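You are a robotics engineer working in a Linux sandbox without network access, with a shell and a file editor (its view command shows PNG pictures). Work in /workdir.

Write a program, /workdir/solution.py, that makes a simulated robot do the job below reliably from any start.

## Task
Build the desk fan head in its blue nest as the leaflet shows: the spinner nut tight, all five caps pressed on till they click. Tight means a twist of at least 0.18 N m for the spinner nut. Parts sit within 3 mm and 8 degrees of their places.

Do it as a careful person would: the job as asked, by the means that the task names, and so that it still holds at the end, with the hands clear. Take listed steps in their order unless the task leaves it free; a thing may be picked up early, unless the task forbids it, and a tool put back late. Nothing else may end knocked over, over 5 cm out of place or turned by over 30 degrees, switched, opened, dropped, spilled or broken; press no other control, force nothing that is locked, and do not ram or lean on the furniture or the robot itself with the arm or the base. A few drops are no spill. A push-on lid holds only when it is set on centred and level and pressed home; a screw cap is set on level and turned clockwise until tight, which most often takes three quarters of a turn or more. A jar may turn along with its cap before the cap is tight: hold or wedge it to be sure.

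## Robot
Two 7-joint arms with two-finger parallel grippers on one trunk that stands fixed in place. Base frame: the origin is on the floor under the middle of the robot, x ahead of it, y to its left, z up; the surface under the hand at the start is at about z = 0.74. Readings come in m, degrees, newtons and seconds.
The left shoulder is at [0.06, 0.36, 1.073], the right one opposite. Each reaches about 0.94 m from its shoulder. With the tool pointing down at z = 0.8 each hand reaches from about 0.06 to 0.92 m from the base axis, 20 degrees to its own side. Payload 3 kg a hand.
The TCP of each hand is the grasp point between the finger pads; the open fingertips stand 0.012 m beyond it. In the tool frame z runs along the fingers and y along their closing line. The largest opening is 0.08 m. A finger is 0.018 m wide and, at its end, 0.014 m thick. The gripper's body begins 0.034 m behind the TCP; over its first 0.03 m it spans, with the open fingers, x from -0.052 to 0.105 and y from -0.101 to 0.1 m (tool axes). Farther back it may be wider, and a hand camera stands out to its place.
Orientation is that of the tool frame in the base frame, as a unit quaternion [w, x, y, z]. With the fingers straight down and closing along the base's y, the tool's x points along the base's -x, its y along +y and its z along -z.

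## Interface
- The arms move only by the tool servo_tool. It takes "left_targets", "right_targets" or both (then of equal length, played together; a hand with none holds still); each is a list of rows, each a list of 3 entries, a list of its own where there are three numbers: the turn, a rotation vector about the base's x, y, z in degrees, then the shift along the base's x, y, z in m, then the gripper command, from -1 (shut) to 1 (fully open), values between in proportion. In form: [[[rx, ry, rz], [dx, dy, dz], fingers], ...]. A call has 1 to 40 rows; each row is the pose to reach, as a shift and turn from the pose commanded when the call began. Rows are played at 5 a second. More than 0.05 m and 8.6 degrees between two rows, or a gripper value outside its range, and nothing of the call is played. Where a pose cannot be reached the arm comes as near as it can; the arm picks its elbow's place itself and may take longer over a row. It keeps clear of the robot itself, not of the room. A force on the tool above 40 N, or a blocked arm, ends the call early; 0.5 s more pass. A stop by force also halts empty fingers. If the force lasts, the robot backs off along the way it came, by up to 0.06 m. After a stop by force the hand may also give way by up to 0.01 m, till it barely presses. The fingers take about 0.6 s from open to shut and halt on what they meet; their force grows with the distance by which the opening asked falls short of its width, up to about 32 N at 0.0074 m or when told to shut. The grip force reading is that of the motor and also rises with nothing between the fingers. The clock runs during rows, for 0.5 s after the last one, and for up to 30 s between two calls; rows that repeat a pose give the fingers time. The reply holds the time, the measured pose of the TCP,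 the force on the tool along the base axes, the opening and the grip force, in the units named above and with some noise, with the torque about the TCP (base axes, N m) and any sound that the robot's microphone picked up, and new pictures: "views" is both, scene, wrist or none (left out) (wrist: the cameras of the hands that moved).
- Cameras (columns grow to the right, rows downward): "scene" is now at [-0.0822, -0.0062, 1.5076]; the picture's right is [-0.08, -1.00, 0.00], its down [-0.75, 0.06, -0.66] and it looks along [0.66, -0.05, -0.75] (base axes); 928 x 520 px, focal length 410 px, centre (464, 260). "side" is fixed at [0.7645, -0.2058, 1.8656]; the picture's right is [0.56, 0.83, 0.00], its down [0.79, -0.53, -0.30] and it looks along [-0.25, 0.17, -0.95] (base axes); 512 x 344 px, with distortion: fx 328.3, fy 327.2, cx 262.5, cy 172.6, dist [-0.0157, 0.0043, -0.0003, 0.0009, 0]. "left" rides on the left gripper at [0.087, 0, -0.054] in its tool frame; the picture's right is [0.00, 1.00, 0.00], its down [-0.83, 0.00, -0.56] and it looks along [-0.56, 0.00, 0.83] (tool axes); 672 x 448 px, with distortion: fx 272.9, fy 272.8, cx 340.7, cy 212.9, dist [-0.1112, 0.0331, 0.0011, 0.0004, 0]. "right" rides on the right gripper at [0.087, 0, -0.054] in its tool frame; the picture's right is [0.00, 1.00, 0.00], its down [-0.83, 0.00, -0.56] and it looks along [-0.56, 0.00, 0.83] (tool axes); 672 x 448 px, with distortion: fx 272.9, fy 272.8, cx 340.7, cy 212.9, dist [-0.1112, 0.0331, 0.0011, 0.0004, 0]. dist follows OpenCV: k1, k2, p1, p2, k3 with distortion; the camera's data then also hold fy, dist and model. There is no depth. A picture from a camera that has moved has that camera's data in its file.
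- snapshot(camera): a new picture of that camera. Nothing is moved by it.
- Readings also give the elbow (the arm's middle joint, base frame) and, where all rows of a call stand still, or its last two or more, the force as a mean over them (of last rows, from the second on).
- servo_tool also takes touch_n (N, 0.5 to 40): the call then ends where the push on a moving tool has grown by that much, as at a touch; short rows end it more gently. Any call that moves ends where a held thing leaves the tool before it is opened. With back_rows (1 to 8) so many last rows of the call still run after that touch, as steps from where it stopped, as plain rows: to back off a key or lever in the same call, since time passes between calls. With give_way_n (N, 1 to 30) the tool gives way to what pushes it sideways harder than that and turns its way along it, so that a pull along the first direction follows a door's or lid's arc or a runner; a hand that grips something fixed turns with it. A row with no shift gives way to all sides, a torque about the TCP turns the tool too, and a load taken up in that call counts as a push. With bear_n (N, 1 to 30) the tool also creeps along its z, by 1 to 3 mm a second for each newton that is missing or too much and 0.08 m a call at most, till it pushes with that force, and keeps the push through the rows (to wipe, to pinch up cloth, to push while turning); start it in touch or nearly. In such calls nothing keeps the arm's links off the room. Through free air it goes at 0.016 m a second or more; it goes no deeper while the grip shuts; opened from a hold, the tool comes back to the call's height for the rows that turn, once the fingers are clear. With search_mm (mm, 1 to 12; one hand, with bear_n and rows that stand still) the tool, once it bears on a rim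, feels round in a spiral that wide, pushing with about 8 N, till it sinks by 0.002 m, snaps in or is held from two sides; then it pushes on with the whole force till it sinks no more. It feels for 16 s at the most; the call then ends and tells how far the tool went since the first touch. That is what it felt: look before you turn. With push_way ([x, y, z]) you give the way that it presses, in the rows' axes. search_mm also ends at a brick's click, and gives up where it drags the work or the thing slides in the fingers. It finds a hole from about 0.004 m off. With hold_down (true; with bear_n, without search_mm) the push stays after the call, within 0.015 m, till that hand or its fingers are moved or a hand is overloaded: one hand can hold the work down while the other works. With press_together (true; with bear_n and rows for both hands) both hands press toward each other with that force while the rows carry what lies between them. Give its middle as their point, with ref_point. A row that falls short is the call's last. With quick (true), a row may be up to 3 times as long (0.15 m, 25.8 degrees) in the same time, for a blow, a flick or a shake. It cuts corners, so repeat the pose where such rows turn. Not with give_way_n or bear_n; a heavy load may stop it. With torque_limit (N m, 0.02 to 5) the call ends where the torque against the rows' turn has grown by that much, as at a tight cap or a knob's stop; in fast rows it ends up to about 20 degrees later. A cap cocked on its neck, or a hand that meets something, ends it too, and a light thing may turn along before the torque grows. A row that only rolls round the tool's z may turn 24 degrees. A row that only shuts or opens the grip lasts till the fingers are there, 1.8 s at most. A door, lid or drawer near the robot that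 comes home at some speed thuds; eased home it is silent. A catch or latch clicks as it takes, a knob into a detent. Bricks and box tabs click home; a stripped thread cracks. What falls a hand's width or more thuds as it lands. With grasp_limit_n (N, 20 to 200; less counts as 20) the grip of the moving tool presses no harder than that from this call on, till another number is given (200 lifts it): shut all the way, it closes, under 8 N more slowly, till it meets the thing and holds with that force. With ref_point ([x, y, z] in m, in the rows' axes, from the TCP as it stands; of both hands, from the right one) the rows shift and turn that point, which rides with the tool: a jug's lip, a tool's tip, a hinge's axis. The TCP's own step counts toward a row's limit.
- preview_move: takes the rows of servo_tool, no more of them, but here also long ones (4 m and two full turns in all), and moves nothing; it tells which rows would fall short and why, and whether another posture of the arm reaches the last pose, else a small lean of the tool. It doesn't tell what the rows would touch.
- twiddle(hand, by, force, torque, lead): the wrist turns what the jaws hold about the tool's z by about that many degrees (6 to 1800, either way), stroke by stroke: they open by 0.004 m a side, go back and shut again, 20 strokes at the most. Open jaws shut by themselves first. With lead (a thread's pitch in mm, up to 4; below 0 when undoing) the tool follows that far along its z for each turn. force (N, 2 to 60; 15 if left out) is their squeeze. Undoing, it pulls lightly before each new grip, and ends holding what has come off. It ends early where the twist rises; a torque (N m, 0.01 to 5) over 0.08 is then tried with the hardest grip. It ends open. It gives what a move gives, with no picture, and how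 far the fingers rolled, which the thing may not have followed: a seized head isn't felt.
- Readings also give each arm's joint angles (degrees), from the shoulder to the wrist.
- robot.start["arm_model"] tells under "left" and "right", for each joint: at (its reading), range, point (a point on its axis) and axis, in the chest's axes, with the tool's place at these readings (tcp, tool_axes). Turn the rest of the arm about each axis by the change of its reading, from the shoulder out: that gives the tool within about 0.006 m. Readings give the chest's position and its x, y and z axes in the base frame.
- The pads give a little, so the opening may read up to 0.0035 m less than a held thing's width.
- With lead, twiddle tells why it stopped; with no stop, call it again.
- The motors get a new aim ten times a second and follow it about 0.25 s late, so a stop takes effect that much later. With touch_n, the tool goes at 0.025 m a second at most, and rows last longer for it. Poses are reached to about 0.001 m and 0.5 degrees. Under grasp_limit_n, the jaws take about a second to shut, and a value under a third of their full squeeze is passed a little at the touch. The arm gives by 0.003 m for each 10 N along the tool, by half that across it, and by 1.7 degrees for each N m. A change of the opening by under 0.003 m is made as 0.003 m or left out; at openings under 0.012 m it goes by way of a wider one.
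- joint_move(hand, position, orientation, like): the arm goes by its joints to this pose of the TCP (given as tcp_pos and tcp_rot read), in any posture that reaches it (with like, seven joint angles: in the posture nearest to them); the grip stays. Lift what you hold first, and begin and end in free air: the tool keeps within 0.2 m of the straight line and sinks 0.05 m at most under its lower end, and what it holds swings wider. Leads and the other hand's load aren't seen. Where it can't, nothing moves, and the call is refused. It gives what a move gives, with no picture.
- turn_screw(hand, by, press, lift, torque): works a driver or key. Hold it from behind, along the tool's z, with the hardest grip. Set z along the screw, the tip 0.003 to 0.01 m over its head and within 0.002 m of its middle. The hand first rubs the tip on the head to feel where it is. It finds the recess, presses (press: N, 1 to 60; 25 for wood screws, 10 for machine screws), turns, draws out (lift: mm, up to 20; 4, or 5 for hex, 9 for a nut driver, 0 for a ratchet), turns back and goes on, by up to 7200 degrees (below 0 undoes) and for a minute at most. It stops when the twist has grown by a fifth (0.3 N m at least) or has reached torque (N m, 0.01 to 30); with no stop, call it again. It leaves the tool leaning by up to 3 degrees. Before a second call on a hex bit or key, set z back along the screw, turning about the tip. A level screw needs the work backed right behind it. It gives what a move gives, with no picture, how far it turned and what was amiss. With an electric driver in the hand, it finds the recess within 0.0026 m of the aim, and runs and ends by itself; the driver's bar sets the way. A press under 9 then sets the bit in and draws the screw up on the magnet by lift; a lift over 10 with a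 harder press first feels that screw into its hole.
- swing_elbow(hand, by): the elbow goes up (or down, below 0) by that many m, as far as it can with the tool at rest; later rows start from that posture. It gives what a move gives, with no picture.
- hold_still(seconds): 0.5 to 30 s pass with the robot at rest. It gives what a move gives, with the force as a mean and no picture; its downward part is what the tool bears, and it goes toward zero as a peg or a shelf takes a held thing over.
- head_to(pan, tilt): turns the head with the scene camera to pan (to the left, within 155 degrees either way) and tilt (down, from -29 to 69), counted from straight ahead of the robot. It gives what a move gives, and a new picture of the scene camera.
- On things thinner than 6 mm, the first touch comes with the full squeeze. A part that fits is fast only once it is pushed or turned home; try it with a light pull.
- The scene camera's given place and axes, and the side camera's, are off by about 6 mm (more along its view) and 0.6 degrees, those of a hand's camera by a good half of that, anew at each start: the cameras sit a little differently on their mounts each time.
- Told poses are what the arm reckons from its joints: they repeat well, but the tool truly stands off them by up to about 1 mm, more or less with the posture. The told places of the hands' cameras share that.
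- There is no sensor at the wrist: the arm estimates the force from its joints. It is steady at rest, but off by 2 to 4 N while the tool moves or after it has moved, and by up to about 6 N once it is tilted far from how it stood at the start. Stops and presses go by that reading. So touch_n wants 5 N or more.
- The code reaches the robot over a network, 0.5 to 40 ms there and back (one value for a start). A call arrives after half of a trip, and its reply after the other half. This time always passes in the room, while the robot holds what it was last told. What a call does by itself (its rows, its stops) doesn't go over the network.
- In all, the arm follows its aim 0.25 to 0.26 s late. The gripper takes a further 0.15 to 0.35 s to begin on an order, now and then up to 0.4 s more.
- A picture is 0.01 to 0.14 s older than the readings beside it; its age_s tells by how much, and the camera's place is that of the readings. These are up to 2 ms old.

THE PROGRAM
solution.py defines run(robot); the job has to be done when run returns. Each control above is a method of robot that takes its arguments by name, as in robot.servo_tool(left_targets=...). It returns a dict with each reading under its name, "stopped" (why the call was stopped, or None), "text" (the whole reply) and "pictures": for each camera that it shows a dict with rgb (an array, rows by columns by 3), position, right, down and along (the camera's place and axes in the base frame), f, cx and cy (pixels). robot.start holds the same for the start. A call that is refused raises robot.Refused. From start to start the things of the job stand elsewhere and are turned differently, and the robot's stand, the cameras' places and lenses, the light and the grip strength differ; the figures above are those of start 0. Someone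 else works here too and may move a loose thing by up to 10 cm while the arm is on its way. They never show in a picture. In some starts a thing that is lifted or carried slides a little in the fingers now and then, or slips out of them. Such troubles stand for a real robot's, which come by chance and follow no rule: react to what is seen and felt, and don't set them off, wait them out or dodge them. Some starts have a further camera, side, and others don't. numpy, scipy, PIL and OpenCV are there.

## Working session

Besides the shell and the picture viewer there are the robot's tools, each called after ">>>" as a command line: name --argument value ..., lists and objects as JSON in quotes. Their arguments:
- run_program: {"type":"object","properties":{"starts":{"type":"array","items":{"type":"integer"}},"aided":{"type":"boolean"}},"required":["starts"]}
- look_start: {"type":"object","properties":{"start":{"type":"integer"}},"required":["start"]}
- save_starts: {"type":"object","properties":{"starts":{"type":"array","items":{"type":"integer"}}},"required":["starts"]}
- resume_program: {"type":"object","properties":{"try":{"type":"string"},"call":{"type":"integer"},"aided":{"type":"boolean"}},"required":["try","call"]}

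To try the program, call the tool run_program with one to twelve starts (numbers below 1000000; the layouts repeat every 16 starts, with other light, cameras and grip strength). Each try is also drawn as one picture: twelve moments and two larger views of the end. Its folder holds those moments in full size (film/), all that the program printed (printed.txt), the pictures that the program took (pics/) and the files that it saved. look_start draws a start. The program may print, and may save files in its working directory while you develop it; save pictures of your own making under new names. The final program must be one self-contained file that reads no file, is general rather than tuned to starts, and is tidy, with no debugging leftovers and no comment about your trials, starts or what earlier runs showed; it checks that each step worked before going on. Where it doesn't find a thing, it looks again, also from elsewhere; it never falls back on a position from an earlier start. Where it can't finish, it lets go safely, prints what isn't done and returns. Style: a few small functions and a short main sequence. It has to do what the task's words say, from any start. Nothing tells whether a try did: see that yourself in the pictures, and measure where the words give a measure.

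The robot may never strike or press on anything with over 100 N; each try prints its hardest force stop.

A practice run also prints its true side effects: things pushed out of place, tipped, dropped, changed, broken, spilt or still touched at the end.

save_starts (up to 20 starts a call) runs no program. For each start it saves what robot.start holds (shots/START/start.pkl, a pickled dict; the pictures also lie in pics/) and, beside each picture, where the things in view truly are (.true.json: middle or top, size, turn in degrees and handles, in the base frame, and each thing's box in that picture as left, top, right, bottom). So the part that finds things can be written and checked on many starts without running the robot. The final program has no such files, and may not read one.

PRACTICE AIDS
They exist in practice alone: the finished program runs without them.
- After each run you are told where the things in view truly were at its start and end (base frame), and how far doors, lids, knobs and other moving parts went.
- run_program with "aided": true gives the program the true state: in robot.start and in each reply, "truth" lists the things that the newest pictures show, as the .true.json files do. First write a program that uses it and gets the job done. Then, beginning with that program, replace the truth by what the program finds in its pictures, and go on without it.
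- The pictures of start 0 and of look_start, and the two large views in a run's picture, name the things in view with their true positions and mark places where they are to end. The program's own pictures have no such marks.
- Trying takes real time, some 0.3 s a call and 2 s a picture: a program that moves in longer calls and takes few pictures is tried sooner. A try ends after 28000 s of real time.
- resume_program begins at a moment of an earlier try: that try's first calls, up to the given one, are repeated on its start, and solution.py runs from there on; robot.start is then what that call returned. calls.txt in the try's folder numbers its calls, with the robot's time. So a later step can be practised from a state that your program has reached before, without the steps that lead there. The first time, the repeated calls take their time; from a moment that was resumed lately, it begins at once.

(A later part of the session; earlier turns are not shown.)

```bash
cd /workdir; cat src/00_head* src/10_geometry* src/20_arm* src/30_view*
```

```text
"""Builds the desk fan head in its nest. Lengths are in metres, angles in degrees, poses are 4 x 4 matrices."""
import copy
import itertools
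from collections import namedtuple

import cv2
import numpy as np
from scipy.spatial import cKDTree
from scipy.spatial.transform import Rotation

MM = 0.001
TABLE = 0.74
TRAVEL = 0.99

# The parts in the leaflet's order, and how many there are of each.
COUNTS = {"back": 1, "spacer": 1, "hub": 1, "blade": 6, "disc": 1, "nut": 1, "ring": 1, "guard": 1, "stud cap": 4, "centre cap": 1}


class Failed(Exception):
    """A step did not work out."""


# ---------------------------------------------------------------- geometry

def pose(place=(0, 0, 0), rotation=np.eye(3)):
    result = np.eye(4)
    result[:3, :3], result[:3, 3] = rotation, place
    return result


def poses(places, twists):
    """Many poses from their places and rotation vectors in degrees."""
    result = np.tile(np.eye(4), (len(places), 1, 1))
    result[:, :3, :3], result[:, :3, 3] = Rotation.from_rotvec(twists, degrees=True).as_matrix(), places
    return result


def shift(x=0.0, y=0.0, z=0.0):
    return pose((x, y, z))


def turn(axis, degrees):
    vector = np.eye(3)["xyz".index(axis)] if isinstance(axis, str) else unit(axis)
    return pose(rotation=Rotation.from_rotvec(vector * degrees, degrees=True).as_matrix())


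def unit(vectors):
    return vectors / np.maximum(np.linalg.norm(vectors, axis=-1, keepdims=True), 1e-12)


def inverse(frame):
    return np.linalg.inv(frame)


def carry(frame, points):
    """Points taken along by a pose, or by each of many poses."""
    offset = frame[:3, 3] if frame.ndim == 2 else frame[:, None, :3, 3]
    return np.asarray(points) @ frame[..., :3, :3].swapaxes(-1, -2) + offset


def difference(start, end):
    """The shift and the turn (a rotation vector) that lead from one pose to another."""
    return end[:3, 3] - start[:3, 3], Rotation.from_matrix(end[:3, :3] @ start[:3, :3].T).as_rotvec(degrees=True)


def apart(start, end):
    return tuple(np.linalg.norm(part) for part in difference(start, end))


def between(start, end, share):
    step, twist = difference(start, end)
    return pose(start[:3, 3] + step * share, Rotation.from_rotvec(twist * share, degrees=True).as_matrix() @ start[:3, :3])


def heading(frame):
    return np.degrees(np.arctan2(frame[1, 0], frame[0, 0]))


def tilt(frame):
    return np.degrees(np.arccos(np.clip(frame[2, 2], -1, 1)))


def wrap(degrees, period=360):
    return (degrees + period / 2) % period - period / 2


def downward(yaw=0.0, lean=0.0, roll=0.0):
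    """The tool pointing down; at yaw 0 its camera is on the robot's side, and lean swings the fingers away from it."""
    return turn("z", yaw) @ turn("x", roll) @ turn("y", 180 - lean)


# ---------------------------------------------------------------- arms

class Kinematics:
    """Forward and inverse kinematics of one arm, for many poses at once."""
    REST = np.array([0, 25, 0, 100, 0, 60, -45.0])
    STIFF = np.array([0.2, 0.1, 1.0, 0.0, 0.6, 0.1, 0.0])

    def __init__(self, model, chest):
        self.zero, self.limits = np.array(model["at"]), np.array(model["range"])
        self.limits = self.limits + [6, -6]
        self.limits[3] = 38, 160
        self.points = carry(chest, model["point"])
        self.axes = unit(np.array(model["axis"])) @ chest[:3, :3].T
        self.tool = chest @ pose(model["tcp"], Rotation.from_matrix(np.array(model["tool_axes"]).T).as_matrix())
        self.shoulder = self.points[0]

    def forward(self, joints):
        """Tool poses, and each joint's place and axis."""
        joints = np.atleast_2d(joints)
        rotation, offset = np.tile(np.eye(3), (len(joints), 1, 1)), np.zeros((len(joints), 3))
        places, axes = [], []
        for point, axis, angles in zip(self.points, self.axes, np.radians(joints - self.zero).T):
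            places.append(rotation @ point + offset)
            axes.append(rotation @ axis)
            cross = np.cross(np.eye(3), axis)
            spin = np.eye(3) + np.sin(angles)[:, None, None] * cross + (1 - np.cos(angles))[:, None, None] * (cross @ cross)
            rotation = rotation @ spin
            offset = places[-1] - rotation @ point
        tools = np.tile(np.eye(4), (len(joints), 1, 1))
        tools[:, :3, :3], tools[:, :3, 3] = rotation @ self.tool[:3, :3], rotation @ self.tool[:3, 3] + offset
        return tools, np.stack(places, 1), np.stack(axes, 1)

    def errors(self, tools, targets):
        twist = Rotation.from_matrix(targets[:, :3, :3] @ tools[:, :3, :3].transpose(0, 2, 1)).as_rotvec()
        return np.c_[targets[:, :3, 3] - tools[:, :3, 3], 0.2 * twist]

    def seeds(self, targets):
        joints = np.tile(self.REST, (len(targets), 1))
        way = targets[:, :3, 3] - 0.2 * targets[:, :3, 2] - self.shoulder
        joints[:, 0] = np.degrees(np.arctan2(way[:, 1], way[:, 0])) * self.axes[0, 2]
        tools, _, axes = self.forward(joints)
        twist = Rotation.from_matrix(targets[:, :3, :3] @ tools[:, :3, :3].transpose(0, 2, 1)).as_rotvec(degrees=True)
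        joints[:, 6] += (twist * axes[:, 6]).sum(1)
        return joints

    def solve(self, targets, joints=None):
        """Joint angles for these tool poses, and whether each pose is reached."""
        targets = np.array(targets).reshape(-1, 4, 4)
        joints = self.seeds(targets) if joints is None else np.array(np.broadcast_to(joints, (len(targets), 7)))
        for step in range(40):
            tools, places, axes = self.forward(joints)
            jacobian = np.concatenate([np.cross(axes, tools[:, None, :3, 3] - places), 0.2 * axes], 2).transpose(0, 2, 1)
            inside = np.minimum(joints - self.limits[:, 0], self.limits[:, 1] - joints)
            ease = 0.15 * self.STIFF * (self.REST - joints) + np.sign(self.limits.mean(1) - joints) * np.maximum(15 - inside, 0) * 0.4
            ease = np.radians(ease) * (step < 28)
            wanted = self.errors(tools, targets) - np.einsum("nij,nj->ni", jacobian, ease)
            gain = np.linalg.solve(jacobian @ jacobian.transpose(0, 2, 1) + 2e-4 * np.eye(6), wanted[..., None])
            change = np.degrees(ease + (jacobian * gain).sum(1))
            change *= 20 / np.maximum(np.abs(change).max(1, keepdims=True), 20)
            joints = np.clip(joints + change, *self.limits.T)
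        return joints, np.linalg.norm(self.errors(self.forward(joints)[0], targets), axis=1) < 0.7 * MM

    def strain(self, joints):
        """How awkward postures are: 0 in the middle of the ranges, about 1 for each joint at its end."""
        inside = np.minimum(joints - self.limits[:, 0], self.limits[:, 1] - joints)
        return (np.clip(1 - inside / 25, 0, 1) ** 2).sum(-1) + (np.abs(joints[..., [2, 4]]).sum(-1) / 150) ** 2


class Arm:
    """One arm with its gripper and camera. tool is the measured pose, aim the commanded one, load the part in the hand."""

    def __init__(self, robot, side):
        self.robot, self.side, self.fingers, self.load, self.snapped = robot, side, 1.0, None, False
        start = robot.start
        self.chain = Kinematics(start["arm_model"][side], pose(start["chest position"], np.array(start["chest axes"]).T))
        self.read(start)
        self.told_mount = inverse(self.tool) @ camera_pose(start["pictures"][side])
        self.mount, self.gains = self.told_mount, np.ones(3)

    def read(self, reply, aim=None):
        def get(name):
            return np.array(reply[f"{self.side}_{name}"])
        self.tool = pose(get("tcp_pos"), Rotation.from_quat(np.roll(get("tcp_rot"), -1)).as_matrix())
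        self.joints, self.width, self.text = get("joint angles"), float(get("gripper_width")), reply["text"]
        self.snapped |= any(line.startswith("heard") and ("snap" in line or "click" in line) for line in self.text.splitlines())
        self.aim = self.tool if aim is None or reply.get("stopped") else aim
        return not reply.get("stopped")

    def call(self, control, aim=None, **arguments):
        """Runs one of the robot's controls, which is to end at the aim; tells whether it got to its end without a stop."""
        try:
            return self.read(control(**arguments), aim)
        except self.robot.Refused as refusal:
            raise Failed(f"the {self.side} arm refused a move: {refusal}") from refusal

    def play(self, tools, **options):
        rows = [[twist.tolist(), step.tolist(), self.fingers] for step, twist in (difference(self.aim, tool) for tool in tools)]
        return self.call(self.robot.servo_tool, None if "bear_n" in options else tools[-1], **{f"{self.side}_targets": rows}, **options)

    def line(self, target, speed=0.2, rest=0, **options):
        """Moves the tool along a straight line."""
        length, angle = apart(self.aim, target)
        count = int(np.clip(np.ceil(max(length * 5 / speed, angle / 8)), 1, 40 - rest))
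        return self.play([between(self.aim, target, k / count) for k in range(1, count + 1)] + [target] * rest, **options)

    def swing(self, target, joints, splits=2):
        """Goes by the joints, through free air; a way that is refused as a whole is taken in halves."""
        quaternion = np.roll(Rotation.from_matrix(target[:3, :3]).as_quat(), 1)
        try:
            self.call(self.robot.joint_move, target, hand=self.side, position=target[:3, 3].tolist(),
                      orientation=quaternion.tolist(), like=np.ravel(joints).tolist())
        except Failed:
            if not splits:
                raise
            posture = (self.joints + joints) / 2
            halfway = pose((self.tool[:3, 3] + target[:3, 3]) / 2, self.chain.forward(posture)[0][0, :3, :3])
            self.swing(halfway, self.chain.solve(halfway, posture)[0], splits - 1)
            self.swing(target, joints, splits - 1)

    def open(self, width, rest=4, **options):
        self.fingers = float(np.clip(width / 0.04 - 1, -1, 1))
        self.play([self.aim] * rest, **options)

    def look(self):
        picture = self.robot.snapshot(camera=self.side)["pictures"][self.side]
        self.tool = camera_pose(picture) @ inverse(self.told_mount)
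        view = View(picture, self.tool @ self.mount, self.tool, self.width)
        view.rgb *= self.gains
        return view

# ---------------------------------------------------------------- pictures

def camera_pose(picture):
    axes = np.array([picture["right"], picture["down"], picture["along"]]).T
    return pose(picture["position"], Rotation.from_matrix(axes).as_matrix())


class View:
    """A picture of a hand's camera with the poses of camera and tool; screens are the shapes that block its sight."""

    def __init__(self, picture, camera, tool, width):
        self.rgb = np.array(picture["rgb"], np.float32)
        self.camera, self.tool, self.width = camera, tool, width
        self.screens = [(finger_shape(width), tool)]
        self.focal = np.array([picture["f"], picture.get("fy", picture["f"])])
        self.centre = np.array([picture["cx"], picture["cy"]]) - 0.5
        self.lens = np.array(picture.get("dist", np.zeros(5)), float)

    def project(self, points):
        local = (np.asarray(points) - self.camera[:3, 3]) @ self.camera[:3, :3]
        x, y = np.moveaxis(np.clip(local[..., :2] / np.maximum(local[..., 2:], 1e-3), -4, 4), -1, 0)
        k1, k2, p1, p2, k3 = self.lens
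        r2 = x * x + y * y
        gain = 1 + r2 * (k1 + r2 * (k2 + r2 * k3))
        bent = [x * gain + 2 * p1 * x * y + p2 * (r2 + 2 * x * x), y * gain + p1 * (r2 + 2 * y * y) + 2 * p2 * x * y]
        return np.stack(bent, -1) * self.focal + self.centre

    def rays(self, pixels):
        scaled = ((np.asarray(pixels, float) - self.centre) / self.focal).reshape(-1, 1, 2)
        flat = cv2.undistortPointsIter(scaled, np.eye(3), self.lens, None, None, (3, 30, 1e-9)).reshape(-1, 2)
        return unit(np.c_[flat, np.ones(len(flat))]) @ self.camera[:3, :3].T

    def on_level(self, pixels, height):
        rays, eye = self.rays(pixels), self.camera[:3, 3]
        return eye + rays * (height - eye[2]) / np.minimum(rays[:, 2:], -1e-3)

    def inside(self, pixels, margin=0):
        return ((pixels >= margin) & (pixels <= np.array(self.rgb.shape[1::-1]) - 1 - margin)).all(-1)


def sample(image, pixels):
    """The image at these (rows, columns, 2) positions, interpolated."""
    grid = np.asarray(pixels, np.float32)
    return cv2.remap(image, grid[..., 0], grid[..., 1], cv2.INTER_LINEAR, borderMode=cv2.BORDER_REPLICATE)
```

```bash
cd /workdir; cat src/40_* src/50_* src/52_* src/55_*
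```

```text
# ---------------------------------------------------------------- shapes

class Shape:
    """A triangle mesh with marks along its edges; lines are further edges drawn on it, as (start, end, normal)."""

    def __init__(self, pieces, lines=(), colour=None, spacing=1.5 * MM):
        self.pieces, self.colour = pieces, colour
        self.triangles = np.concatenate([vertices[faces] for vertices, faces in pieces]) if pieces else np.zeros((0, 3, 3))
        edges = [edges_of(*piece) for piece in pieces] + [np.array([[a, b, n, n]], float) for a, b, n in lines]
        edges = np.concatenate(edges)
        drawn = np.arange(len(edges)) >= len(edges) - len(lines)
        lengths = np.linalg.norm(edges[:, 1] - edges[:, 0], axis=1)
        counts = np.maximum(np.round(lengths / spacing), 1).astype(int)
        owner = np.repeat(np.arange(len(edges)), counts)
        share = (np.concatenate([np.arange(count) for count in counts]) + 0.5) / counts[owner]
        start, end, self.side_a, self.side_b = edges[owner].transpose(1, 0, 2)
        self.marks, self.tangents = start + (end - start) * share[:, None], unit(end - start)
        self.weights = np.minimum(lengths / counts / spacing, 1)[owner]
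        self.sharp = ((self.side_a * self.side_b).sum(1) < 0.8) | drawn[owner]

    def round_about(self, point):
        """The same shape, with less weight on the marks far from a point."""
        shape = copy.copy(self)
        shape.weights = self.weights / (1 + (np.linalg.norm(self.marks - point, axis=1) / (60 * MM)) ** 2) ** 2
        return shape

    def scatter(self, spacing):
        """Points spread evenly over the surface."""
        first, second, third = self.triangles.transpose(1, 0, 2)
        total = np.cumsum(np.linalg.norm(np.cross(second - first, third - first), axis=1) / 2)
        index = np.arange(int(total[-1] / spacing ** 2 * 8))
        owner = np.searchsorted(total, (index + 0.5) / len(index) * total[-1])
        depth, side = np.sqrt(index * 0.7548777 % 1)[:, None], (index * 0.5698403 % 1)[:, None]
        points = first[owner] * (1 - depth) + (second[owner] * (1 - side) + third[owner] * side) * depth
        cells = np.unique(np.floor(points / spacing), axis=0, return_inverse=True)[1].ravel()
        return np.stack([np.bincount(cells, axis) / np.bincount(cells) for axis in points.T], 1)

    def depths(self, eye, rays):
        """How many of their own lengths the rays run before they meet the shape."""
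        corners = self.triangles - eye
        normals = np.cross(corners[:, 1] - corners[:, 0], corners[:, 2] - corners[:, 0])
        offsets = (normals * corners[:, 0]).sum(1)
        corners, normals, offsets = corners[offsets < 0], normals[offsets < 0], offsets[offsets < 0]
        nearness = rays @ (normals / offsets[:, None]).T
        for k in range(3):
            nearness *= rays @ np.cross(corners[:, k], corners[:, k - 1]).T >= 0
        return 1 / nearness.max(1, initial=1e-9)

    def hides(self, eye, points):
        return self.depths(eye, points - eye) < 0.998

    def visible(self, eye):
        """The marks that show as edges from the eye, and which of them are on the outline."""
        facing_a, facing_b = (((eye - self.marks) * side).sum(1) > 0 for side in (self.side_a, self.side_b))
        outline = facing_a != facing_b
        chosen = np.flatnonzero(outline | (self.sharp & facing_a))
        lifted = self.marks[chosen] + unit(self.side_a + self.side_b)[chosen] * 0.1 * MM
        chosen = chosen[~self.hides(eye, lifted)]
        return chosen, outline[chosen]


def edges_of(vertices, faces):
    """Rows of start, end and the two faces' normals for all edges of a closed mesh that are not flat."""
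    corners = vertices[faces]
    normals = np.cross(corners[:, 1] - corners[:, 0], corners[:, 2] - corners[:, 0])
    owners = {(face[k - 1], face[k]): i for i, face in enumerate(faces.tolist()) for k in range(3)}
    a, b, first, second = np.array([(a, b, i, owners[b, a]) for (a, b), i in owners.items() if a < b and (b, a) in owners]).T
    edges = np.stack([vertices[a], vertices[b], unit(normals[first]), unit(normals[second])], 1)
    return edges[(edges[:, 2] * edges[:, 3]).sum(1) < 1 - 1e-7]


def loft(rings, closed=False):
    """A solid through rings of points that run anticlockwise round the way from the first ring to the last."""
    rings = np.asarray(rings, float)
    count, size = rings.shape[:2]
    index = np.arange(count * size).reshape(count, size)
    lower, upper = (index, np.roll(index, -1, 0)) if closed else (index[:-1], index[1:])
    faces = [np.stack([lower, np.roll(lower, -1, 1), np.roll(upper, -1, 1)], -1), np.stack([lower, np.roll(upper, -1, 1), upper], -1)]
    if not closed:
        strip = np.array([(k, k + 1, size - 1 - k) for k in range(size // 2 - (size % 2 == 0))]
                         + [(k + 1, size - 2 - k, size - 1 - k) for k in range(size // 2 - 1)])
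        faces += [index[0][strip[:, ::-1]], index[-1][strip]]
    return rings.reshape(-1, 3), np.concatenate([part.reshape(-1, 3) for part in faces])


def circle(radius, height, count, centre=(0, 0), phase=0.0):
    angles = np.radians(phase + np.arange(count) * 360 / count)
    return np.c_[centre[0] + radius * np.cos(angles), centre[1] + radius * np.sin(angles), np.full(count, height)]


def lathe(profile, count=32, centre=(0, 0), hollow=False, phase=0.0):
    """A turned solid from (radius, height) pairs in mm, rising on the outside and, if hollow, falling on the inside."""
    return loft([circle(radius, height, count, centre, phase) * MM for radius, height in profile], hollow)


def block(xs, ys, zs):
    """A box between these limits in mm."""
    (x0, x1), (y0, y1) = sorted(xs), sorted(ys)
    return loft(np.array([[(x0, y0, z), (x1, y0, z), (x1, y1, z), (x0, y1, z)] for z in sorted(zs)]) * MM)


def drawn_loop(corners, side=1):
    """Lines round a polygon on an upper (1) or lower (-1) face; its corners are given in mm."""
    corners = np.asarray(corners, float) * MM
    return [(a, b, (0, 0, side)) for a, b in zip(corners, np.roll(corners, -1, 0))]


# ---------------------------------------------------------------- fitting shapes to pictures

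def edge_marks(view, shape, frame, screens=()):
    """The shape's visible marks in this view, with their pixels, outward directions and whether they are outline."""
    eye = view.camera[:3, 3]
    chosen, outline = shape.visible(carry(inverse(frame), eye))
    points = carry(frame, shape.marks[chosen])
    pixels = view.project(points)
    free = view.inside(pixels, 4)
    for screen, place in screens:
        free[free] = ~screen.hides(carry(inverse(place), eye), carry(inverse(place), points[free]))
    chosen, outline, points, pixels = chosen[free], outline[free], points[free], pixels[free]
    along = view.project(points + shape.tangents[chosen] @ frame[:3, :3].T * 0.1 * MM) - pixels
    outward = view.project(points + (shape.side_a + shape.side_b)[chosen] @ frame[:3, :3].T * 0.1 * MM) - pixels
    across = unit(along)[:, ::-1] * [1, -1]
    across *= np.where((across * outward).sum(1, keepdims=True) < 0, -1, 1)
    scale = np.linalg.norm(along, axis=1) * np.linalg.norm(points - eye, axis=1) / (0.1 * MM * view.focal[0])
    return chosen, pixels, across, outline, shape.weights[chosen] * np.minimum(scale, 1)


def find_edges(view, pixels, across, reach, colour=None, outline=None):
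    """How far along each direction the most likely edge lies, in pixels, and how clear it is (0 to 1)."""
    steps = np.arange(-reach - 2.5, reach + 2.6, 0.5)
    line = pixels[:, None] + across[:, None] * steps[:, None]
    sideways = across[:, None, ::-1] * [1, -1]
    colours = sum(sample(view.rgb, line + k * sideways) for k in (-1, 0, 1)) / 3
    slope = np.linalg.norm(colours[:, 3:] - colours[:, :-3], axis=2)
    slope = (slope[:, 1:] + slope[:, :-1]) / 2
    before, middle, after = slope[:, 1:-3], slope[:, 2:-2], slope[:, 3:-1]
    offsets = steps[4:-4] + 0.25 * (after - before) / np.maximum(2 * middle - before - after, 1e-6)
    clear = np.where((middle >= before) & (middle > after), np.clip((middle - 5) / 20, 0, 1) * (1 + middle / 150), 0)
    if colour:
        own = colour(colours)
        clear *= np.where(outline[:, None], 0.15 + 0.85 * np.clip(own[:, :-8] - own[:, 8:], 0, 1), 0.1 + 0.6 * own[:, :-8] * own[:, 8:])
    best = (clear * np.exp(-0.5 * (steps[4:-4] / (0.7 * reach)) ** 2)).argmax(1)
    rows = np.arange(len(best))
    return np.clip(offsets[rows, best], -reach - 1, reach + 1), np.minimum(clear[rows, best], 1)


def nudge(change):
    return pose(change[:3], Rotation.from_rotvec(change[3:]).as_matrix())


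def fit(sightings, guess, freedom, reaches=(6, 4, 3, 2, 2), pivot=None):
    """Refines a pose until the shape's edges lie on those in the pictures.

    sightings are (view, shape, screens) triples; freedom tells how far the guess may be off along (mm) and about (degrees)
    its own axes or those of the pivot. Returns the pose and the share of the outline that the pictures confirm.
    """
    spread = np.maximum(np.r_[np.array(freedom[:3]) * MM, np.radians(freedom[3:])], 1e-7)
    pivot = guess if pivot is None else pivot
    change, agreement, local = np.zeros(6), 0.0, inverse(pivot) @ guess
    for reach in reaches:
        found = []
        for view, shape, screens in sightings:
            chosen, pixels, across, outline, weights = edge_marks(view, shape, pivot @ nudge(change) @ local, screens)
            if len(chosen):
                offsets, clear = find_edges(view, pixels, across, reach, shape.colour, outline)
                found.append((view, shape.marks[chosen], pixels + across * offsets[:, None], across, weights, clear, outline))
        if not found:
            return guess, 0.0
        weights, clear, outline = (np.concatenate([entry[k] for entry in found]) for k in (4, 5, 6))

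        def misses(trial):
            frame = pivot @ nudge(trial) @ local
            return np.concatenate([((view.project(carry(frame, marks)) - seen) * across).sum(1) for view, marks, seen, across, *_ in found])

        miss = misses(change)
        slopes = np.stack([(misses(change + step) - miss) / 1e-6 for step in np.eye(6) * 1e-6], 1)
        step = np.zeros(6)
        for tolerance in reach * np.array([1, 0.5, 0.3, 0.3]):
            trust = weights * clear / (1 + ((miss + slopes @ step) / tolerance) ** 2) ** 2 / (0.5 * reach) ** 2
            step = -np.linalg.solve(slopes.T @ (slopes * trust[:, None]) + np.diag(spread ** -2),
                                    slopes.T @ (trust * miss) + change / spread ** 2)
        change += step
        counted = weights * np.where(outline, 1, 0.3)
        agreement = (counted * (np.abs(miss + slopes @ step) < 0.9) * (clear > 0.2)).sum() / max(counted.sum(), 1e-9)
    return pivot @ nudge(change) @ local, agreement


def best_fit(sightings, guesses, freedom, **options):
    """fit from one guess after another until one agrees well; a later guess has to do clearly better than an earlier one."""
    best = guesses[0], -1.0
    for guess in guesses:
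        frame, agreement = fit(sightings, guess, freedom, **options)
        best = (frame, agreement) if agreement > best[1] + 0.07 else best
        if agreement > 0.62:
            break
    return best


def locate(views, shape, guesses, freedom, screens=(), **options):
    """best_fit for one shape in views of the hands' cameras."""
    return best_fit([(view, shape, [*view.screens, *screens]) for view in views], guesses, freedom, **options)


def silhouette(view, shape, frame):
    """The pixels that a shape covers."""
    mask = np.zeros(view.rgb.shape[:2], np.uint8)
    corners = carry(frame, shape.triangles.reshape(-1, 3))
    ahead = ((corners - view.camera[:3, 3]) @ view.camera[:3, 2] > 10 * MM).reshape(-1, 3).all(1)
    for triangle in np.clip(view.project(corners), -2000, 3000).reshape(-1, 3, 2)[ahead]:
        cv2.fillConvexPoly(mask, np.round(triangle * 16).astype(np.int32), 1, cv2.LINE_8, 4)
    return mask > 0


class Patch:
    """A coarse cut-out of a view round a place, on which silhouettes are scored: +1 on the colour, -1 off it."""

    def __init__(self, view, place, colour, screens=(), cell=2.2 * MM, size=64, ignore=None):
        eye = view.camera[:3, 3]
        ahead = unit(place - eye)
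        right = unit(np.cross(view.camera[:3, 1], ahead))
        step = cell / np.linalg.norm(place - eye)
        axes = np.stack([right * step, np.cross(ahead, right) * step, ahead], 1)
        axes[:, 2] -= axes[:, :2].sum(1) * size / 2
        self.size, self.cell, self.matrix = size, cell, np.linalg.inv(axes) @ np.c_[np.eye(3), -eye]
        ticks = (np.arange(3 * size) + 0.5) / 3
        rays = np.stack([*np.meshgrid(ticks, ticks), np.ones((3 * size, 3 * size))], -1) @ axes.T
        pixels = view.project(eye + rays)
        known = view.inside(pixels) * (1.0 if ignore is None else 1 - sample(ignore, pixels))
        own, known = (image.reshape(size, 3, size, 3).mean((1, 3)).ravel() for image in (colour(sample(view.rgb, pixels)), known))
        self.evidence = np.float32((2 * ramp(own, 0, 0.6) - 1) * known)
        self.depth = np.full(size * size, np.inf)
        for screen, frame in screens:
            local = rays[1::3, 1::3].reshape(-1, 3) @ frame[:3, :3]
            self.depth = np.minimum(self.depth, screen.depths(carry(inverse(frame), eye), local))

    def score(self, points, frames):
        """The balance of each pose's silhouette, in square mm."""
        x, y, z = np.float32(self.matrix @ frames).swapaxes(0, 1) @ np.float32(np.c_[points, np.ones(len(points))].T)
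        cells = np.clip(y / z, 0, self.size - 1).astype(int) * self.size + np.clip(x / z, 0, self.size - 1).astype(int)
        cells[z > self.depth[cells]] = 0
        covered = np.zeros((len(frames), self.size ** 2), np.float32)
        covered[np.arange(len(frames))[:, None], cells] = 1
        return covered[:, 1:] @ self.evidence[1:] * (self.cell / MM) ** 2


def evolve(score, seeds, middle, spread, rounds=14, size=500):
    """The pose with the best score, bred from the seeds; spread (mm and degrees, about the middle) shrinks on the way."""
    random = np.random.default_rng(0)
    frames = seeds[np.argsort(-score(seeds))]
    for age in range(rounds):
        parents = frames[:max(int(60 * 0.75 ** age), 2)]
        steps = random.normal(size=(len(parents), size // len(parents), 6)) * spread * 0.87 ** age
        steps[:, 0] = 0
        changes = poses(steps[..., :3].reshape(-1, 3) * MM + middle, steps[..., 3:].reshape(-1, 3)) @ shift(*-middle)
        broods = parents[:, None] @ changes.reshape(len(parents), -1, 4, 4)
        values = score(broods.reshape(-1, 4, 4)).reshape(len(parents), -1)
        frames = broods[np.arange(len(parents)), values.argmax(1)][np.argsort(-values.max(1))]
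    return frames[0], values.max()

# ---------------------------------------------------------------- the hand and its camera

FINGER_EDGES = np.array([[(8.37, 1.5, 9.97), (8.37, 8.06, 9.97)], [(8.37, 9.26, 8.97), (8.37, 9.39, -4.38)],
                         [(-8.37, 1.5, -5.38), (-8.37, 6.74, -5.38)], [(6.87, 7.95, -5.38), (-6.87, 7.94, -5.38)],
                         [(8.37, 14.33, 7.97), (8.37, 14.35, -3.38)], [(9.03, 16.76, -8), (10.02, 24.39, -21)],
                         [(-9.03, 9.05, -8), (-10.02, 14.9, -18)]]) * MM


def both_fingers(points, width):
    """Points on one finger, given from its pad's face, as points on both in the tool frame."""
    points = np.asarray(points) + [0, width / 2, 0]
    return np.concatenate([points, points * [1, -1, 1]])


def finger_shape(width):
    """The fingers and the palm, as something that hides what lies behind it."""
    sections = [(-36, 12, 14, 30), (-22, 11.5, 12, 27), (-6.6, 10, 7.5, 17), (-6.4, 9.5, -0.4, 15.5), (11, 9.5, -0.4, 15.5)]
    rings = np.array([[(-x, near, z), (x, near, z), (x, far, z), (-x, far, z)] for z, x, near, far in sections]) * MM
    rings += [0, width / 2, 0]
    return Shape([loft(rings), loft(rings * [-1, -1, 1]), block((-20, 20), (-100, 100), (-60, -34))], spacing=1)


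def mount_from_fingers(views):
    """Where the camera truly sits on the hand, from the fingers' edges at several openings."""
    grid = np.array(list(itertools.product(np.arange(-12, 12.1, 1.0), repeat=3))) * MM
    spots = [(8.4, y, z) for y in (2, 8.3) for z in (-4, 2, 9)] + [(x, y, -5.4) for x in (-7, 0) for y in (2, 7)]
    lit = [(8.4, 10.5, z) for z in (-4, 2, 8)] + [(x, 9.3, -5.4) for x in (-6, 0, 6)] + [(8.4, 5, 11.5), (-10, 4, -5.4)]
    contrast, sightings = 0, []
    for view in views:
        view.camera = inverse(view.tool) @ view.camera
        starts, ends = (both_fingers(FINGER_EDGES[:, k], view.width) for k in (0, 1))
        sightings.append((view, Shape([], [(a, b, (1, 0, -1)) for a, b in zip(starts, ends)], spacing=MM), ()))
    for view, (points, sign) in itertools.product(views, ((spots, -1), (lit, 1))):
        places = both_fingers(np.array(points) * MM, view.width) + grid[:, None]
        contrast += sign * sample(np.minimum(view.rgb.mean(2), 130), view.project(places)).mean(1)
    frame, agreement = fit(sightings, pose(grid[contrast.argmax()]), (4, 4, 4, 0.25, 0.25, 0.25), (5, 4, 3, 2, 2))
    return inverse(frame) @ views[0].camera, agreement
```

```bash
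cd /workdir; cat src/60_* src/70_*
```

```text
# ---------------------------------------------------------------- the parts

def ramp(values, low, high):
    return np.clip((values - low) / (high - low), 0, 1)


def warm_colour(low, high, strength):
    """A test for colours between red (0) and yellow (1) that gives 0 to 1 for each pixel."""
    def test(pixels):
        red, green, blue = np.moveaxis(pixels, -1, 0)
        hue = (green - blue) / np.maximum(red - blue, 1)
        return ramp((red - blue) / (red + blue + 10), strength, strength + 0.15) * ramp(hue, low, low + 0.1) * ramp(hue, high, high - 0.1)
    return test


def dark(pixels):
    return ramp(pixels.max(-1), 110, 45)


def white(pixels):
    return ramp(pixels.min(-1), 128, 180)


def cream(pixels):
    return ramp(pixels[..., 0] / (pixels[..., 2] + 1), 1.03, 1.1) * ramp(pixels.min(-1), 70, 100)


RED, ORANGE, YELLOW = warm_colour(-0.5, 0.22, 0.2), warm_colour(0.18, 0.75, 0.15), warm_colour(0.68, 1.4, 0.15)
STUDS = circle(90.0, 0, 4, phase=45)[:, :2]
HUB_POCKETS = [turn("z", yaw) @ shift(18.9 * MM, 0, 12 * MM) for yaw in range(0, 360, 60)]
RACK_POCKETS = [shift(-19.6 * MM, y * MM, 22 * MM) for y in range(-125, 126, 50)]
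VANE = np.array([(5, 7.2, 13.8, 87.9), (9, 7.3, 14.9, 84.4), (13, 7.5, 17.4, 80.3), (18, 7.9, 22.4, 74.2), (23, 8.2, 28.7, 67.7),
                 (28, 8.5, 35.3, 60.7), (33, 8.8, 41.1, 53.2), (38, 9.1, 45, 44.9), (43, 9.5, 46.5, 37.6), (47.2, 9.6, 41.9, 35.9),
                 (50.4, 9.7, 31.9, 36.1), (53.1, 10.1, 18.1, 35.7)])


def blade_shape():
    """Root block, peg and vane; the origin is under the block, x runs outward. VANE holds x, z, chord and pitch."""
    rings = []
    for x, z, chord, pitch in VANE:
        _, along, normal = turn("x", pitch)[:3, :3].T
        middle = np.array([x, 0, z]) + np.outer(np.linspace(-0.5, 0.5, 5), chord * along)
        rings.append(np.r_[middle - 0.85 * normal, middle[::-1] + 0.85 * normal] * MM)
    return Shape([block((-5, 5), (-6, 6), (0, 13.9)), block((-2.85, 2.85), (-4.35, 4.35), (-9.9, 0)), loft(rings)], colour=ORANGE)


def pocket_lines(pockets):
    mouth = np.array([(-2.88, -4.4, 0), (2.88, -4.4, 0), (2.88, 4.4, 0), (-2.88, 4.4, 0)]) * MM
    return [line for pocket in pockets for line in drawn_loop(carry(pocket, mouth) / MM)]


def hub_shape():
    return Shape([lathe([(26.3, 0), (26.3, 12)], 24)], pocket_lines(HUB_POCKETS) + drawn_loop(circle(6.0, 12, 6, phase=30)), spacing=MM)


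def rack_shape():
    rails = [block((-28.6, -10.6), (-145, 145), (3, 22)), block((13, 32), (-135, 152), (3, 13.5))]
    return Shape([block((-35, 35), (-168, 168), (0, 3))] + rails, pocket_lines(RACK_POCKETS), spacing=2 * MM)


def back_shape():
    pieces = [lathe([(84.2, 70), (84.2, 74.3), (80, 74.3), (80, 70)], 48, hollow=True)]
    for stud in STUDS:
        pieces += [lathe([(7.3, 70.7), (7.3, 74.3)], 16, stud), lathe([(2.45, 74.3), (2.45, 115.2), (1.65, 116)], 12, stud)]
    shaft = [lathe([(12, 58), (12, 58.4)], 24), lathe([(5.75, 58.4), (5.75, 78.6)], 6), lathe([(3.85, 78.6), (3.85, 110.6), (3.05, 111.4)], 12)]
    return Shape(pieces + shaft, spacing=2 * MM)


def nest_shape():
    pocket = drawn_loop(circle(28.4 * 2 ** 0.5, 29.4, 4, phase=45))
    return Shape([block((-41.7, 41.7), (-55.4, 55.4), (0, 6.6)), block((-41, 41), (-40, 40), (6.6, 29.4))], pocket, spacing=2 * MM)


def frame_pieces(height):
    """A rim with four lugs."""
    lugs = [lathe([(7.05, 0), (7.05, height), (3.05, height), (3.05, 0)], 16, stud, hollow=True) for stud in STUDS]
    return [lathe([(84.6, 0), (84.6, height), (80.6, height), (80.6, 0)], 48, hollow=True)] + lugs


SHAPES = {
    "back": back_shape(),
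    "nest": nest_shape(),
    "rack": rack_shape(),
    "leaflet": Shape([loft([block((-4, 190), (-220, 220), (0, 1))[0][:4], block((145, 175), (-220, 220), (268, 269))[0][:4]])], spacing=1),
    "spacer": Shape([lathe([(12, 0), (12, 8.9), (6.3, 8.9), (5.8, 8.3), (5.8, 0)], hollow=True)], spacing=MM),
    "hub": hub_shape(),
    "blade": blade_shape(),
    "disc": Shape([lathe([(24.3, 0), (24.3, 9), (4.6, 9), (4.3, 8.5), (4.3, 0)], 48, hollow=True)], colour=ORANGE, spacing=MM),
    "nut": Shape([lathe([(14.4, 0), (14.4, 14.9), (12.5, 17)])], spacing=MM),
    "ring": Shape(frame_pieces(29.7), colour=YELLOW, spacing=2 * MM),
    "guard": Shape(frame_pieces(3.9) + [lathe([(18, 20), (18, 31.7)]), lathe([(3.8, 31.7), (3.8, 37.6)], 12)], spacing=2 * MM),
    "stud cap": Shape([lathe([(7, 0), (7, 11.8), (5, 14)], 24)], colour=RED, spacing=MM),
    "centre cap": Shape([lathe([(17, 0), (17, 8.7), (13.9, 10.4)])], colour=YELLOW, spacing=MM),
}
BULKS = {**SHAPES, "back": Shape(SHAPES["back"].pieces + [lathe([(60, 52), (82, 70), (60, 60)]), block((-27.4, 27.4), (-27.4, 27.4), (8.5, 52))], spacing=1),
         "guard": Shape(SHAPES["guard"].pieces + [lathe([(82, 2), (75, 9), (64, 17), (18, 22)])], spacing=1)}
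CLOUDS = {kind: shape.scatter({"leaflet": 14, "nest": 4, "back": 4, "rack": 4, "guard": 4, "ring": 4}.get(kind, 2.2) * MM) for kind, shape in BULKS.items()}
# The holes that tell one end of a round part from the other.
HOLES = {"hub": Shape([], pocket_lines(HUB_POCKETS), spacing=MM),
         **{kind: Shape([], drawn_loop(circle(radius, 0, 16), -1)) for kind, radius in (("nut", 4.4), ("stud cap", 2.8), ("centre cap", 4.2))}}
MIDDLES = {kind: cloud.mean(0) for kind, cloud in CLOUDS.items()}
SMALL_PARTS = ("disc", "hub", "nut", "spacer", "centre cap", "stud cap", "blade")
BLADE_ROOT, ROOT_WIDTHS = np.array([0, 0, 7 * MM]), (10 * MM, 13 * MM)
LYING = turn("y", 16.6) @ turn("x", -44.3)


class Thing:
    """Something on the bench or on the fan; members are the parts, placed in its frame, of one that is made of several."""

    def __init__(self, kind, frame):
        self.kind, self.frame, self.members = kind, frame, []
        self.shape, self.bulk, self.points = SHAPES[kind], BULKS[kind], CLOUDS[kind]

    def at(self, frame):
        thing = copy.copy(self)
        thing.frame = frame
        return thing

    def parts(self):
        return [member.at(self.frame @ member.frame) for member in self.members] or [self]

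    def cloud(self):
        return carry(self.frame, self.points)

    def middle(self):
        return self.cloud().mean(0)

    def on_fan(self):
        return self.frame[2, 3] > TABLE + 50 * MM

    def face_up(self):
        """1 for a thing that lies the right way up (a blade: so that it can be stood on its peg), -1 for an overturned one."""
        return self.frame[2, :3] @ LYING[2, :3] if self.kind == "blade" else self.frame[2, 2]


def cloud_of(things):
    return np.concatenate([np.zeros((1, 3))] + [thing.cloud() for thing in things])


def joined(parts):
    """Parts that are built on the first of them, as one thing of its kind."""
    whole = Thing(parts[0].kind, parts[0].frame)
    whole.members = members = [part.at(inverse(whole.frame) @ part.frame) for part in parts]
    whole.shape = Shape([(carry(part.frame, vertices), faces) for part in members for vertices, faces in part.shape.pieces], spacing=2 * MM)
    whole.bulk = Shape([(carry(part.frame, vertices), faces) for part in members for vertices, faces in part.bulk.pieces], spacing=1)
    whole.points = cloud_of(members)[1:]
    return whole


# ---------------------------------------------------------------- finding things

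def band(x, y, inner, outer):
    return (np.hypot(x, y) >= inner) & (np.hypot(x, y) < outer)


def lugs(x, y, radius):
    return band(np.abs(x) - STUDS[0, 0], np.abs(y) - STUDS[0, 1], 0, radius)


def rim_sign(x, y):
    return band(x, y, 80, 85) | lugs(x, y, 7), band(x, y, 88, 95) & ~lugs(x, y, 11)


def hub_sign(x, y):
    holes = band(x, y, 0, 5) | band(x, y, 16, 22) & (np.abs(wrap(np.degrees(np.arctan2(y, x)), 60)) < 13)
    return holes, band(x, y, 0, 25) & ~holes


def rack_sign(x, y):
    plate = (np.abs(x) < 35) & (np.abs(y) < 168)
    return plate, (np.abs(x) < 60) & (np.abs(y) < 193) & ~plate


def leaflet_sign(x, y):
    sheet = (np.abs(x - 12) < 12) & (np.abs(y) < 212)
    return sheet, (np.abs(x + 3) < 27) & (np.abs(y) < 240) & ~sheet


def round_sign(hole, radius):
    return lambda x, y: (band(x, y, hole + 0.5 * bool(hole), radius), band(x, y, 0, hole - 1) | band(x, y, radius + 5, radius + 8))


# For each kind as seen from above: its colour, the height (mm) at which it shows, a function that gives the areas with and
# without that colour, the grid's cell (mm) and the turns to try.
SIGNS = {
    "back": (dark, 72, rim_sign, 2, range(-45, 45, 3)),
    "leaflet": (cream, 4, leaflet_sign, 4, range(-30, 31, 2)),
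    "rack": (cream, 10, rack_sign, 3, range(-90, 90, 3)),
    "ring": (YELLOW, 28, rim_sign, 2, range(-45, 45, 3)),
    "guard": (dark, 3, rim_sign, 2, range(-45, 45, 3)),
    "disc": (ORANGE, 9, round_sign(4.6, 24), 1.5, [0]),
    "hub": (dark, 12, hub_sign, 1.5, range(-30, 30, 6)),
    "nut": (dark, 14, round_sign(0, 14), 1.5, [0]),
    "spacer": (white, 9, round_sign(6, 12), 1.5, [0]),
    "centre cap": (YELLOW, 9, round_sign(0, 17), 1.5, [0]),
    "stud cap": (RED, 12, round_sign(0, 7), 1.5, [0]),
    "blade": (ORANGE, 12, lambda x, y: (band(x, y, 0, 20), None), 3, [0]),
}


def shade(view, screens, grow=7):
    """1 where any of these shapes is in the picture, else 0."""
    mask = np.zeros(view.rgb.shape[:2], np.float32)
    for shape, frame in screens:
        mask[silhouette(view, shape, frame)] = 1
    return cv2.dilate(mask, np.ones((grow, grow)))


def screens_of(things, kinds):
    return [(thing.bulk, thing.frame) for thing in things if thing.kind in kinds]


def raised(things):
    """The shapes of the things that stand high enough to hide the bench behind them."""
    return [(thing.bulk, thing.frame) for thing in things if thing.kind == "back" or thing.on_fan()]


def top_view(views, area, height, cell, things=(), blank=()):
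    """The area as seen from straight above, sharp at that height, with the bench at grey 128: places, colours and cover.

    The blank shapes and what no view shows come out as plain bench.
    """
    ticks = [np.arange(low, high, cell * MM) for low, high in area]
    places = np.stack([*np.meshgrid(*ticks, indexing="ij"), np.full([len(axis) for axis in ticks], TABLE + height * MM)], -1)
    colours, cover = 128e-12, 1e-12
    for view in views:
        pixels = view.project(places)
        free = (1 - shade(view, view.screens + screens_of(things, ["leaflet"]))) * (1 - 0.999 * shade(view, raised(things) + screens_of(things, ["guard"])))
        weight = unit(view.camera[:3, 3] - places)[..., 2] ** 14 * view.inside(pixels, 2) * sample(free, pixels)
        if (weight > 1e-4).any():
            picture = sample(view.rgb, pixels)
            picture *= 128 / np.median(picture[weight > 1e-4][:, 1])
            picture += (128 - picture) * sample(shade(view, blank, 5), pixels)[..., None]
            colours, cover = colours + picture * weight[..., None], cover + weight
    return places, np.broadcast_to(colours / np.expand_dims(cover, -1), places.shape), cover


def candidates(kind, views, area, things, count):
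    """The likeliest poses of a kind of thing in the area, with their scores, away from the known things."""
    colour, height, sign, cell, yaws = SIGNS[kind]
    wider = np.array(area) + np.array([-1, 1]) * (0.1 if len(yaws) > 10 else 0.03)
    places, picture, _ = top_view(views, wider, height, cell, things, raised(things) + screens_of(things, ["disc", "blade"] * (kind == "blade")))
    ticks = np.arange(-(252 // cell), 252 // cell + 1) * cell
    grid = np.stack([*np.meshgrid(ticks, ticks, indexing="ij"), np.zeros((len(ticks),) * 2)], -1)
    scores, shown = [], np.float32(colour(picture))
    for yaw in yaws:
        on, off = sign(*np.moveaxis(carry(turn("z", -yaw), grid), -1, 0)[:2])
        kernel = on / on.sum() - (0 if off is None else off / off.sum())
        trim = int(min(np.flatnonzero(kernel.any(axis))[0] for axis in (0, 1))) - 1
        scores.append(cv2.filter2D(shown, -1, kernel[trim:-trim, trim:-trim], borderType=cv2.BORDER_CONSTANT))
    best = np.max(scores, 0)
    allowed = ((places[..., :2] >= np.array(area)[:, 0]) & (places[..., :2] <= np.array(area)[:, 1])).all(-1)
    peaks = np.argwhere(allowed & (best > 0.08) & (best == cv2.dilate(best, np.ones((11, 11)))))
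    low = cloud_of(thing for thing in things if kind != "blade" or thing.kind == "leaflet")
    low = low[low[:, 2] < TABLE + 45 * MM, :2]
    peaks = [(i, j) for i, j in sorted(peaks.tolist(), key=lambda peak: -best[tuple(peak)])[:60]
             if np.linalg.norm(low - places[i, j, :2], axis=1).min() > 5 * MM][:count]
    return [(shift(*places[i, j, :2], TABLE) @ turn("z", yaws[np.argmax([score[i, j] for score in scores])]), best[i, j]) for i, j in peaks]


def best_views(views, place, things=(), count=3):
    """The views that show this place most steeply and freely."""
    around = place + circle(20 * MM, 0, 6)

    def worth(view):
        eye, seen = view.camera[:3, 3], view.inside(view.project(around), 6)
        for shape, frame in view.screens + screens_of(things, ["back", "leaflet"]):
            seen &= ~shape.hides(carry(inverse(frame), eye), carry(inverse(frame), around))
        return (seen.mean() + 0.05 * view.inside(view.project(place))) * unit(eye - place)[2] ** 2

    ranked = sorted(((worth(view), index) for index, view in enumerate(views)), reverse=True)[:count]
    return [views[index] for value, index in ranked if value > 0.3 * ranked[0][0]]


def refine(thing, views, things):
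    """Fits a thing to the views; gives its pose and how well they agree."""
    freedom = {"blade": (3, 3, 3, 6, 6, 6), "rack": (3, 3, 1, 0, 0, 1), "back": (4, 4, 5, 0, 0, 3)}
    freedom, pivot = freedom.get(thing.kind, (4, 4, 0.7, 0, 0, 3 * (len(SIGNS[thing.kind][4]) > 1))), thing.frame
    if thing.kind in SMALL_PARTS[:-1] and (tilt(thing.frame) > 3 or abs(thing.frame[2, 3] - TABLE) > 2 * MM):
        freedom, pivot = (4, 4, 4, 10, 10, 10), shift(*thing.middle())
    near = [other for other in things if other is not thing and (other.kind == "rack" or np.linalg.norm(other.middle() - thing.middle()) < 0.08)]
    return locate(best_views(views, thing.middle(), things), thing.shape, [thing.frame], freedom, screens_of(near, set(SHAPES) - {"back"}), pivot=pivot)


def search_blade(views, middle, things):
    """The pose in which a blade near this place covers the most orange."""
    points = CLOUDS["blade"]
    patches = [Patch(view, middle, ORANGE, view.screens + screens_of(things, ["rack"]), ignore=shade(view, screens_of(things, ["blade", "disc"]), 3))
               for view in best_views(views, middle, things)]
    resting = [turn("z", yaw) @ rest for yaw in range(0, 360, 15) for rest in (LYING, np.eye(4))]
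    seeds = np.concatenate([resting * 4, poses(np.zeros((1200, 3)), Rotation.random(1200, 0).as_rotvec(degrees=True))]) @ shift(*-MIDDLES["blade"])
    random = np.random.default_rng(0)
    seeds[:, :2, 3] += middle[:2] + random.normal(size=(len(seeds), 2)) * 4 * MM
    seeds[:, 2, 3] += max(TABLE, middle[2] - 20 * MM) - carry(seeds, points[::9])[..., 2].min(1) + (random.random(len(seeds)) < 0.35) * 10 * MM

    def score(frames):
        sunk = np.maximum(TABLE - carry(frames, points[::9])[..., 2].min(1) - MM, 0) / MM
        return sum(patch.score(points, frames) for patch in patches) / max(len(patches), 1) - 30 * sunk

    return evolve(score, seeds, MIDDLES["blade"], np.array([3, 3, 3, 10, 10, 10]))[0]


def tumbled(kind, middle):
    """Poses of a round part in all sorts of attitudes about this middle."""
    attitudes = [turn("z", yaw) for yaw in (0, 15, 30, 45)[:4 if kind == "hub" else 1]]
    attitudes += [turn("z", yaw) @ turn("y", pitch) for pitch, step in ((40, 60), (90, 30), (140, 60), (180, 360))[:4 if kind in HOLES else 2]
                  for yaw in range(0, 360, step)]
    return shift(*middle) @ attitudes @ shift(*-MIDDLES[kind])


def hole_evidence(kind, frame, views):
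    """Above 0 if the views that face them show a part's holes where this pose has them, below 0 if they do not."""
    if kind not in HOLES:
        return 0
    facing = [view for view in views if unit(carry(inverse(frame), view.camera[:3, 3])) @ HOLES[kind].side_a[0] > 0.4]
    return locate(facing, HOLES[kind], [frame], (0.3,) * 6, reaches=(2,))[1] - 0.4 if facing else 0


def identify(thing, views, things):
    """Like refine, for a thing that may have tumbled into another attitude."""
    fits = [refine(thing, views, things)]
    if thing.kind not in SMALL_PARTS or thing.kind == "blade" and fits[0][1] > 0.55:
        return fits[0]
    middle, others = thing.at(fits[0][0]).middle(), [other for other in things if other is not thing]
    guesses = [search_blade(views, middle, others)] if thing.kind == "blade" else tumbled(thing.kind, middle)
    fits += [refine(thing.at(guess), views, others) for guess in guesses]
    views = best_views(views, middle, things)
    worths = [agreement + 0.5 * hole_evidence(thing.kind, frame, views) for frame, agreement in fits]
    log('     ', 0, [(round(tilt(f)), round(float(a), 2), round(float(w), 2)) for (f, a), w in zip(fits, worths) if w > max(worths) - 0.15])  # dev
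    return fits[np.argmax(worths)] if max(worths) > worths[0] + 0.07 else fits[0]


def blob_strength(view, colour, radius, blank, places):
    """How much each place looks like the middle of a blob of this colour and size, leaving out the blank shapes."""
    shown, pixels = np.float32(colour(view.rgb) * (1 - shade(view, view.screens + blank, 5))), view.project(places)
    size, inside = radius * view.focal[0] / (view.camera[2, 3] - np.median(places[:, 2])), view.inside(pixels)
    blobs = cv2.GaussianBlur(shown, (0, 0), 0.7 * size) - 1.3 * cv2.GaussianBlur(shown, (0, 0), 2 * size)
    columns, rows = (np.round(pixels) * inside[:, None]).astype(int).T
    return 2 * blobs[rows, columns] * inside


def colour_spots(kind, views, area, things, count):
    """The places on the bench or on the known things at which several views show this kind's colour."""
    colour, radius = SIGNS[kind][0], CLOUDS[kind][:, 1].max()
    floor = np.stack(np.meshgrid(*(np.arange(low, high, 3 * MM) for low, high in area), [TABLE]), -1).reshape(-1, 3)
    places = np.r_[floor, cloud_of(thing for thing in things if thing.kind != "leaflet")] + (0, 0, MIDDLES[kind][2])
    places = places[((places[:, :2] >= np.array(area)[:, 0]) & (places[:, :2] <= np.array(area)[:, 1])).all(1)]
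    alike = ["leaflet"] + ["rack", "back"] * (colour is white) + [other for other, sign in SIGNS.items() if sign[0] is colour]
    blank = [(thing.bulk if colour is dark else thing.shape, thing.frame) for thing in things if thing.kind in alike]
    scores, spots = np.sort([blob_strength(view, colour, radius, blank, places) for view in views], 0)[-3:].mean(0), []
    while len(spots) < count and scores.max() > 0.1:
        spots.append(places[scores.argmax()])
        log('   spot', kind, mm(spots[-1]), round(scores.max(), 2))  # dev
        scores[np.linalg.norm(places - spots[-1], axis=1) < 1.5 * radius] = 0
    return spots


def find(kind, views, area, things, least=0.35):
    """One more thing of this kind on the bench, besides the known things, that agrees at least so well with the views, or None."""
    found = []
    for frame, score in candidates(kind, views, area, things, 4):
        if kind == "leaflet":
            return Thing(kind, frame) if score > 0.3 else None
        if kind == "blade":
            frame = search_blade(views, frame[:3, 3] + (0, 0, 12 * MM), things)
        for guess in [frame, frame @ turn("z", 180)][:1 + (kind == "rack")]:
            fitted, agreement = refine(Thing(kind, guess), views, things)
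            log('   cand', kind, show(fitted), round(score, 2), round(agreement, 2))  # dev
            found += [(agreement + score, Thing(kind, fitted))] * int(agreement > least and agreement + score > 2 * least)
        if found and (kind == "blade" or score > 0.5 and agreement > 0.6):
            break
    return max(found, key=lambda entry: entry[0])[1] if found else None


def bench_area(views, back):
    """The limits in x and y of the grey top round the fan."""
    centre = back.frame[:2, 3]
    places, picture, cover = top_view(views, ((centre[0] - 0.4, centre[0] + 0.2), (centre[1] - 0.8, centre[1] + 0.8)), 0, 5)
    picture = cv2.blur(picture, (3, 3))
    tint = np.abs(2 * picture[..., 1] - picture[..., 0] - picture[..., 2]) / (picture[..., 1] + 1)
    grey = np.where((tint < 0.045) & (picture[..., 1] > 85), 1.0, -1.0) * (cover > 1e-6)
    rows, columns = np.cumsum(grey[:, 70:-70].mean(1)), np.cumsum(grey[50:].mean(0))
    return (places[rows[:60].argmin(), 0, 0], centre[0] + 0.3), (places[0, columns[:130].argmin(), 1], places[0, 190 + columns[190:].argmax(), 1])
```

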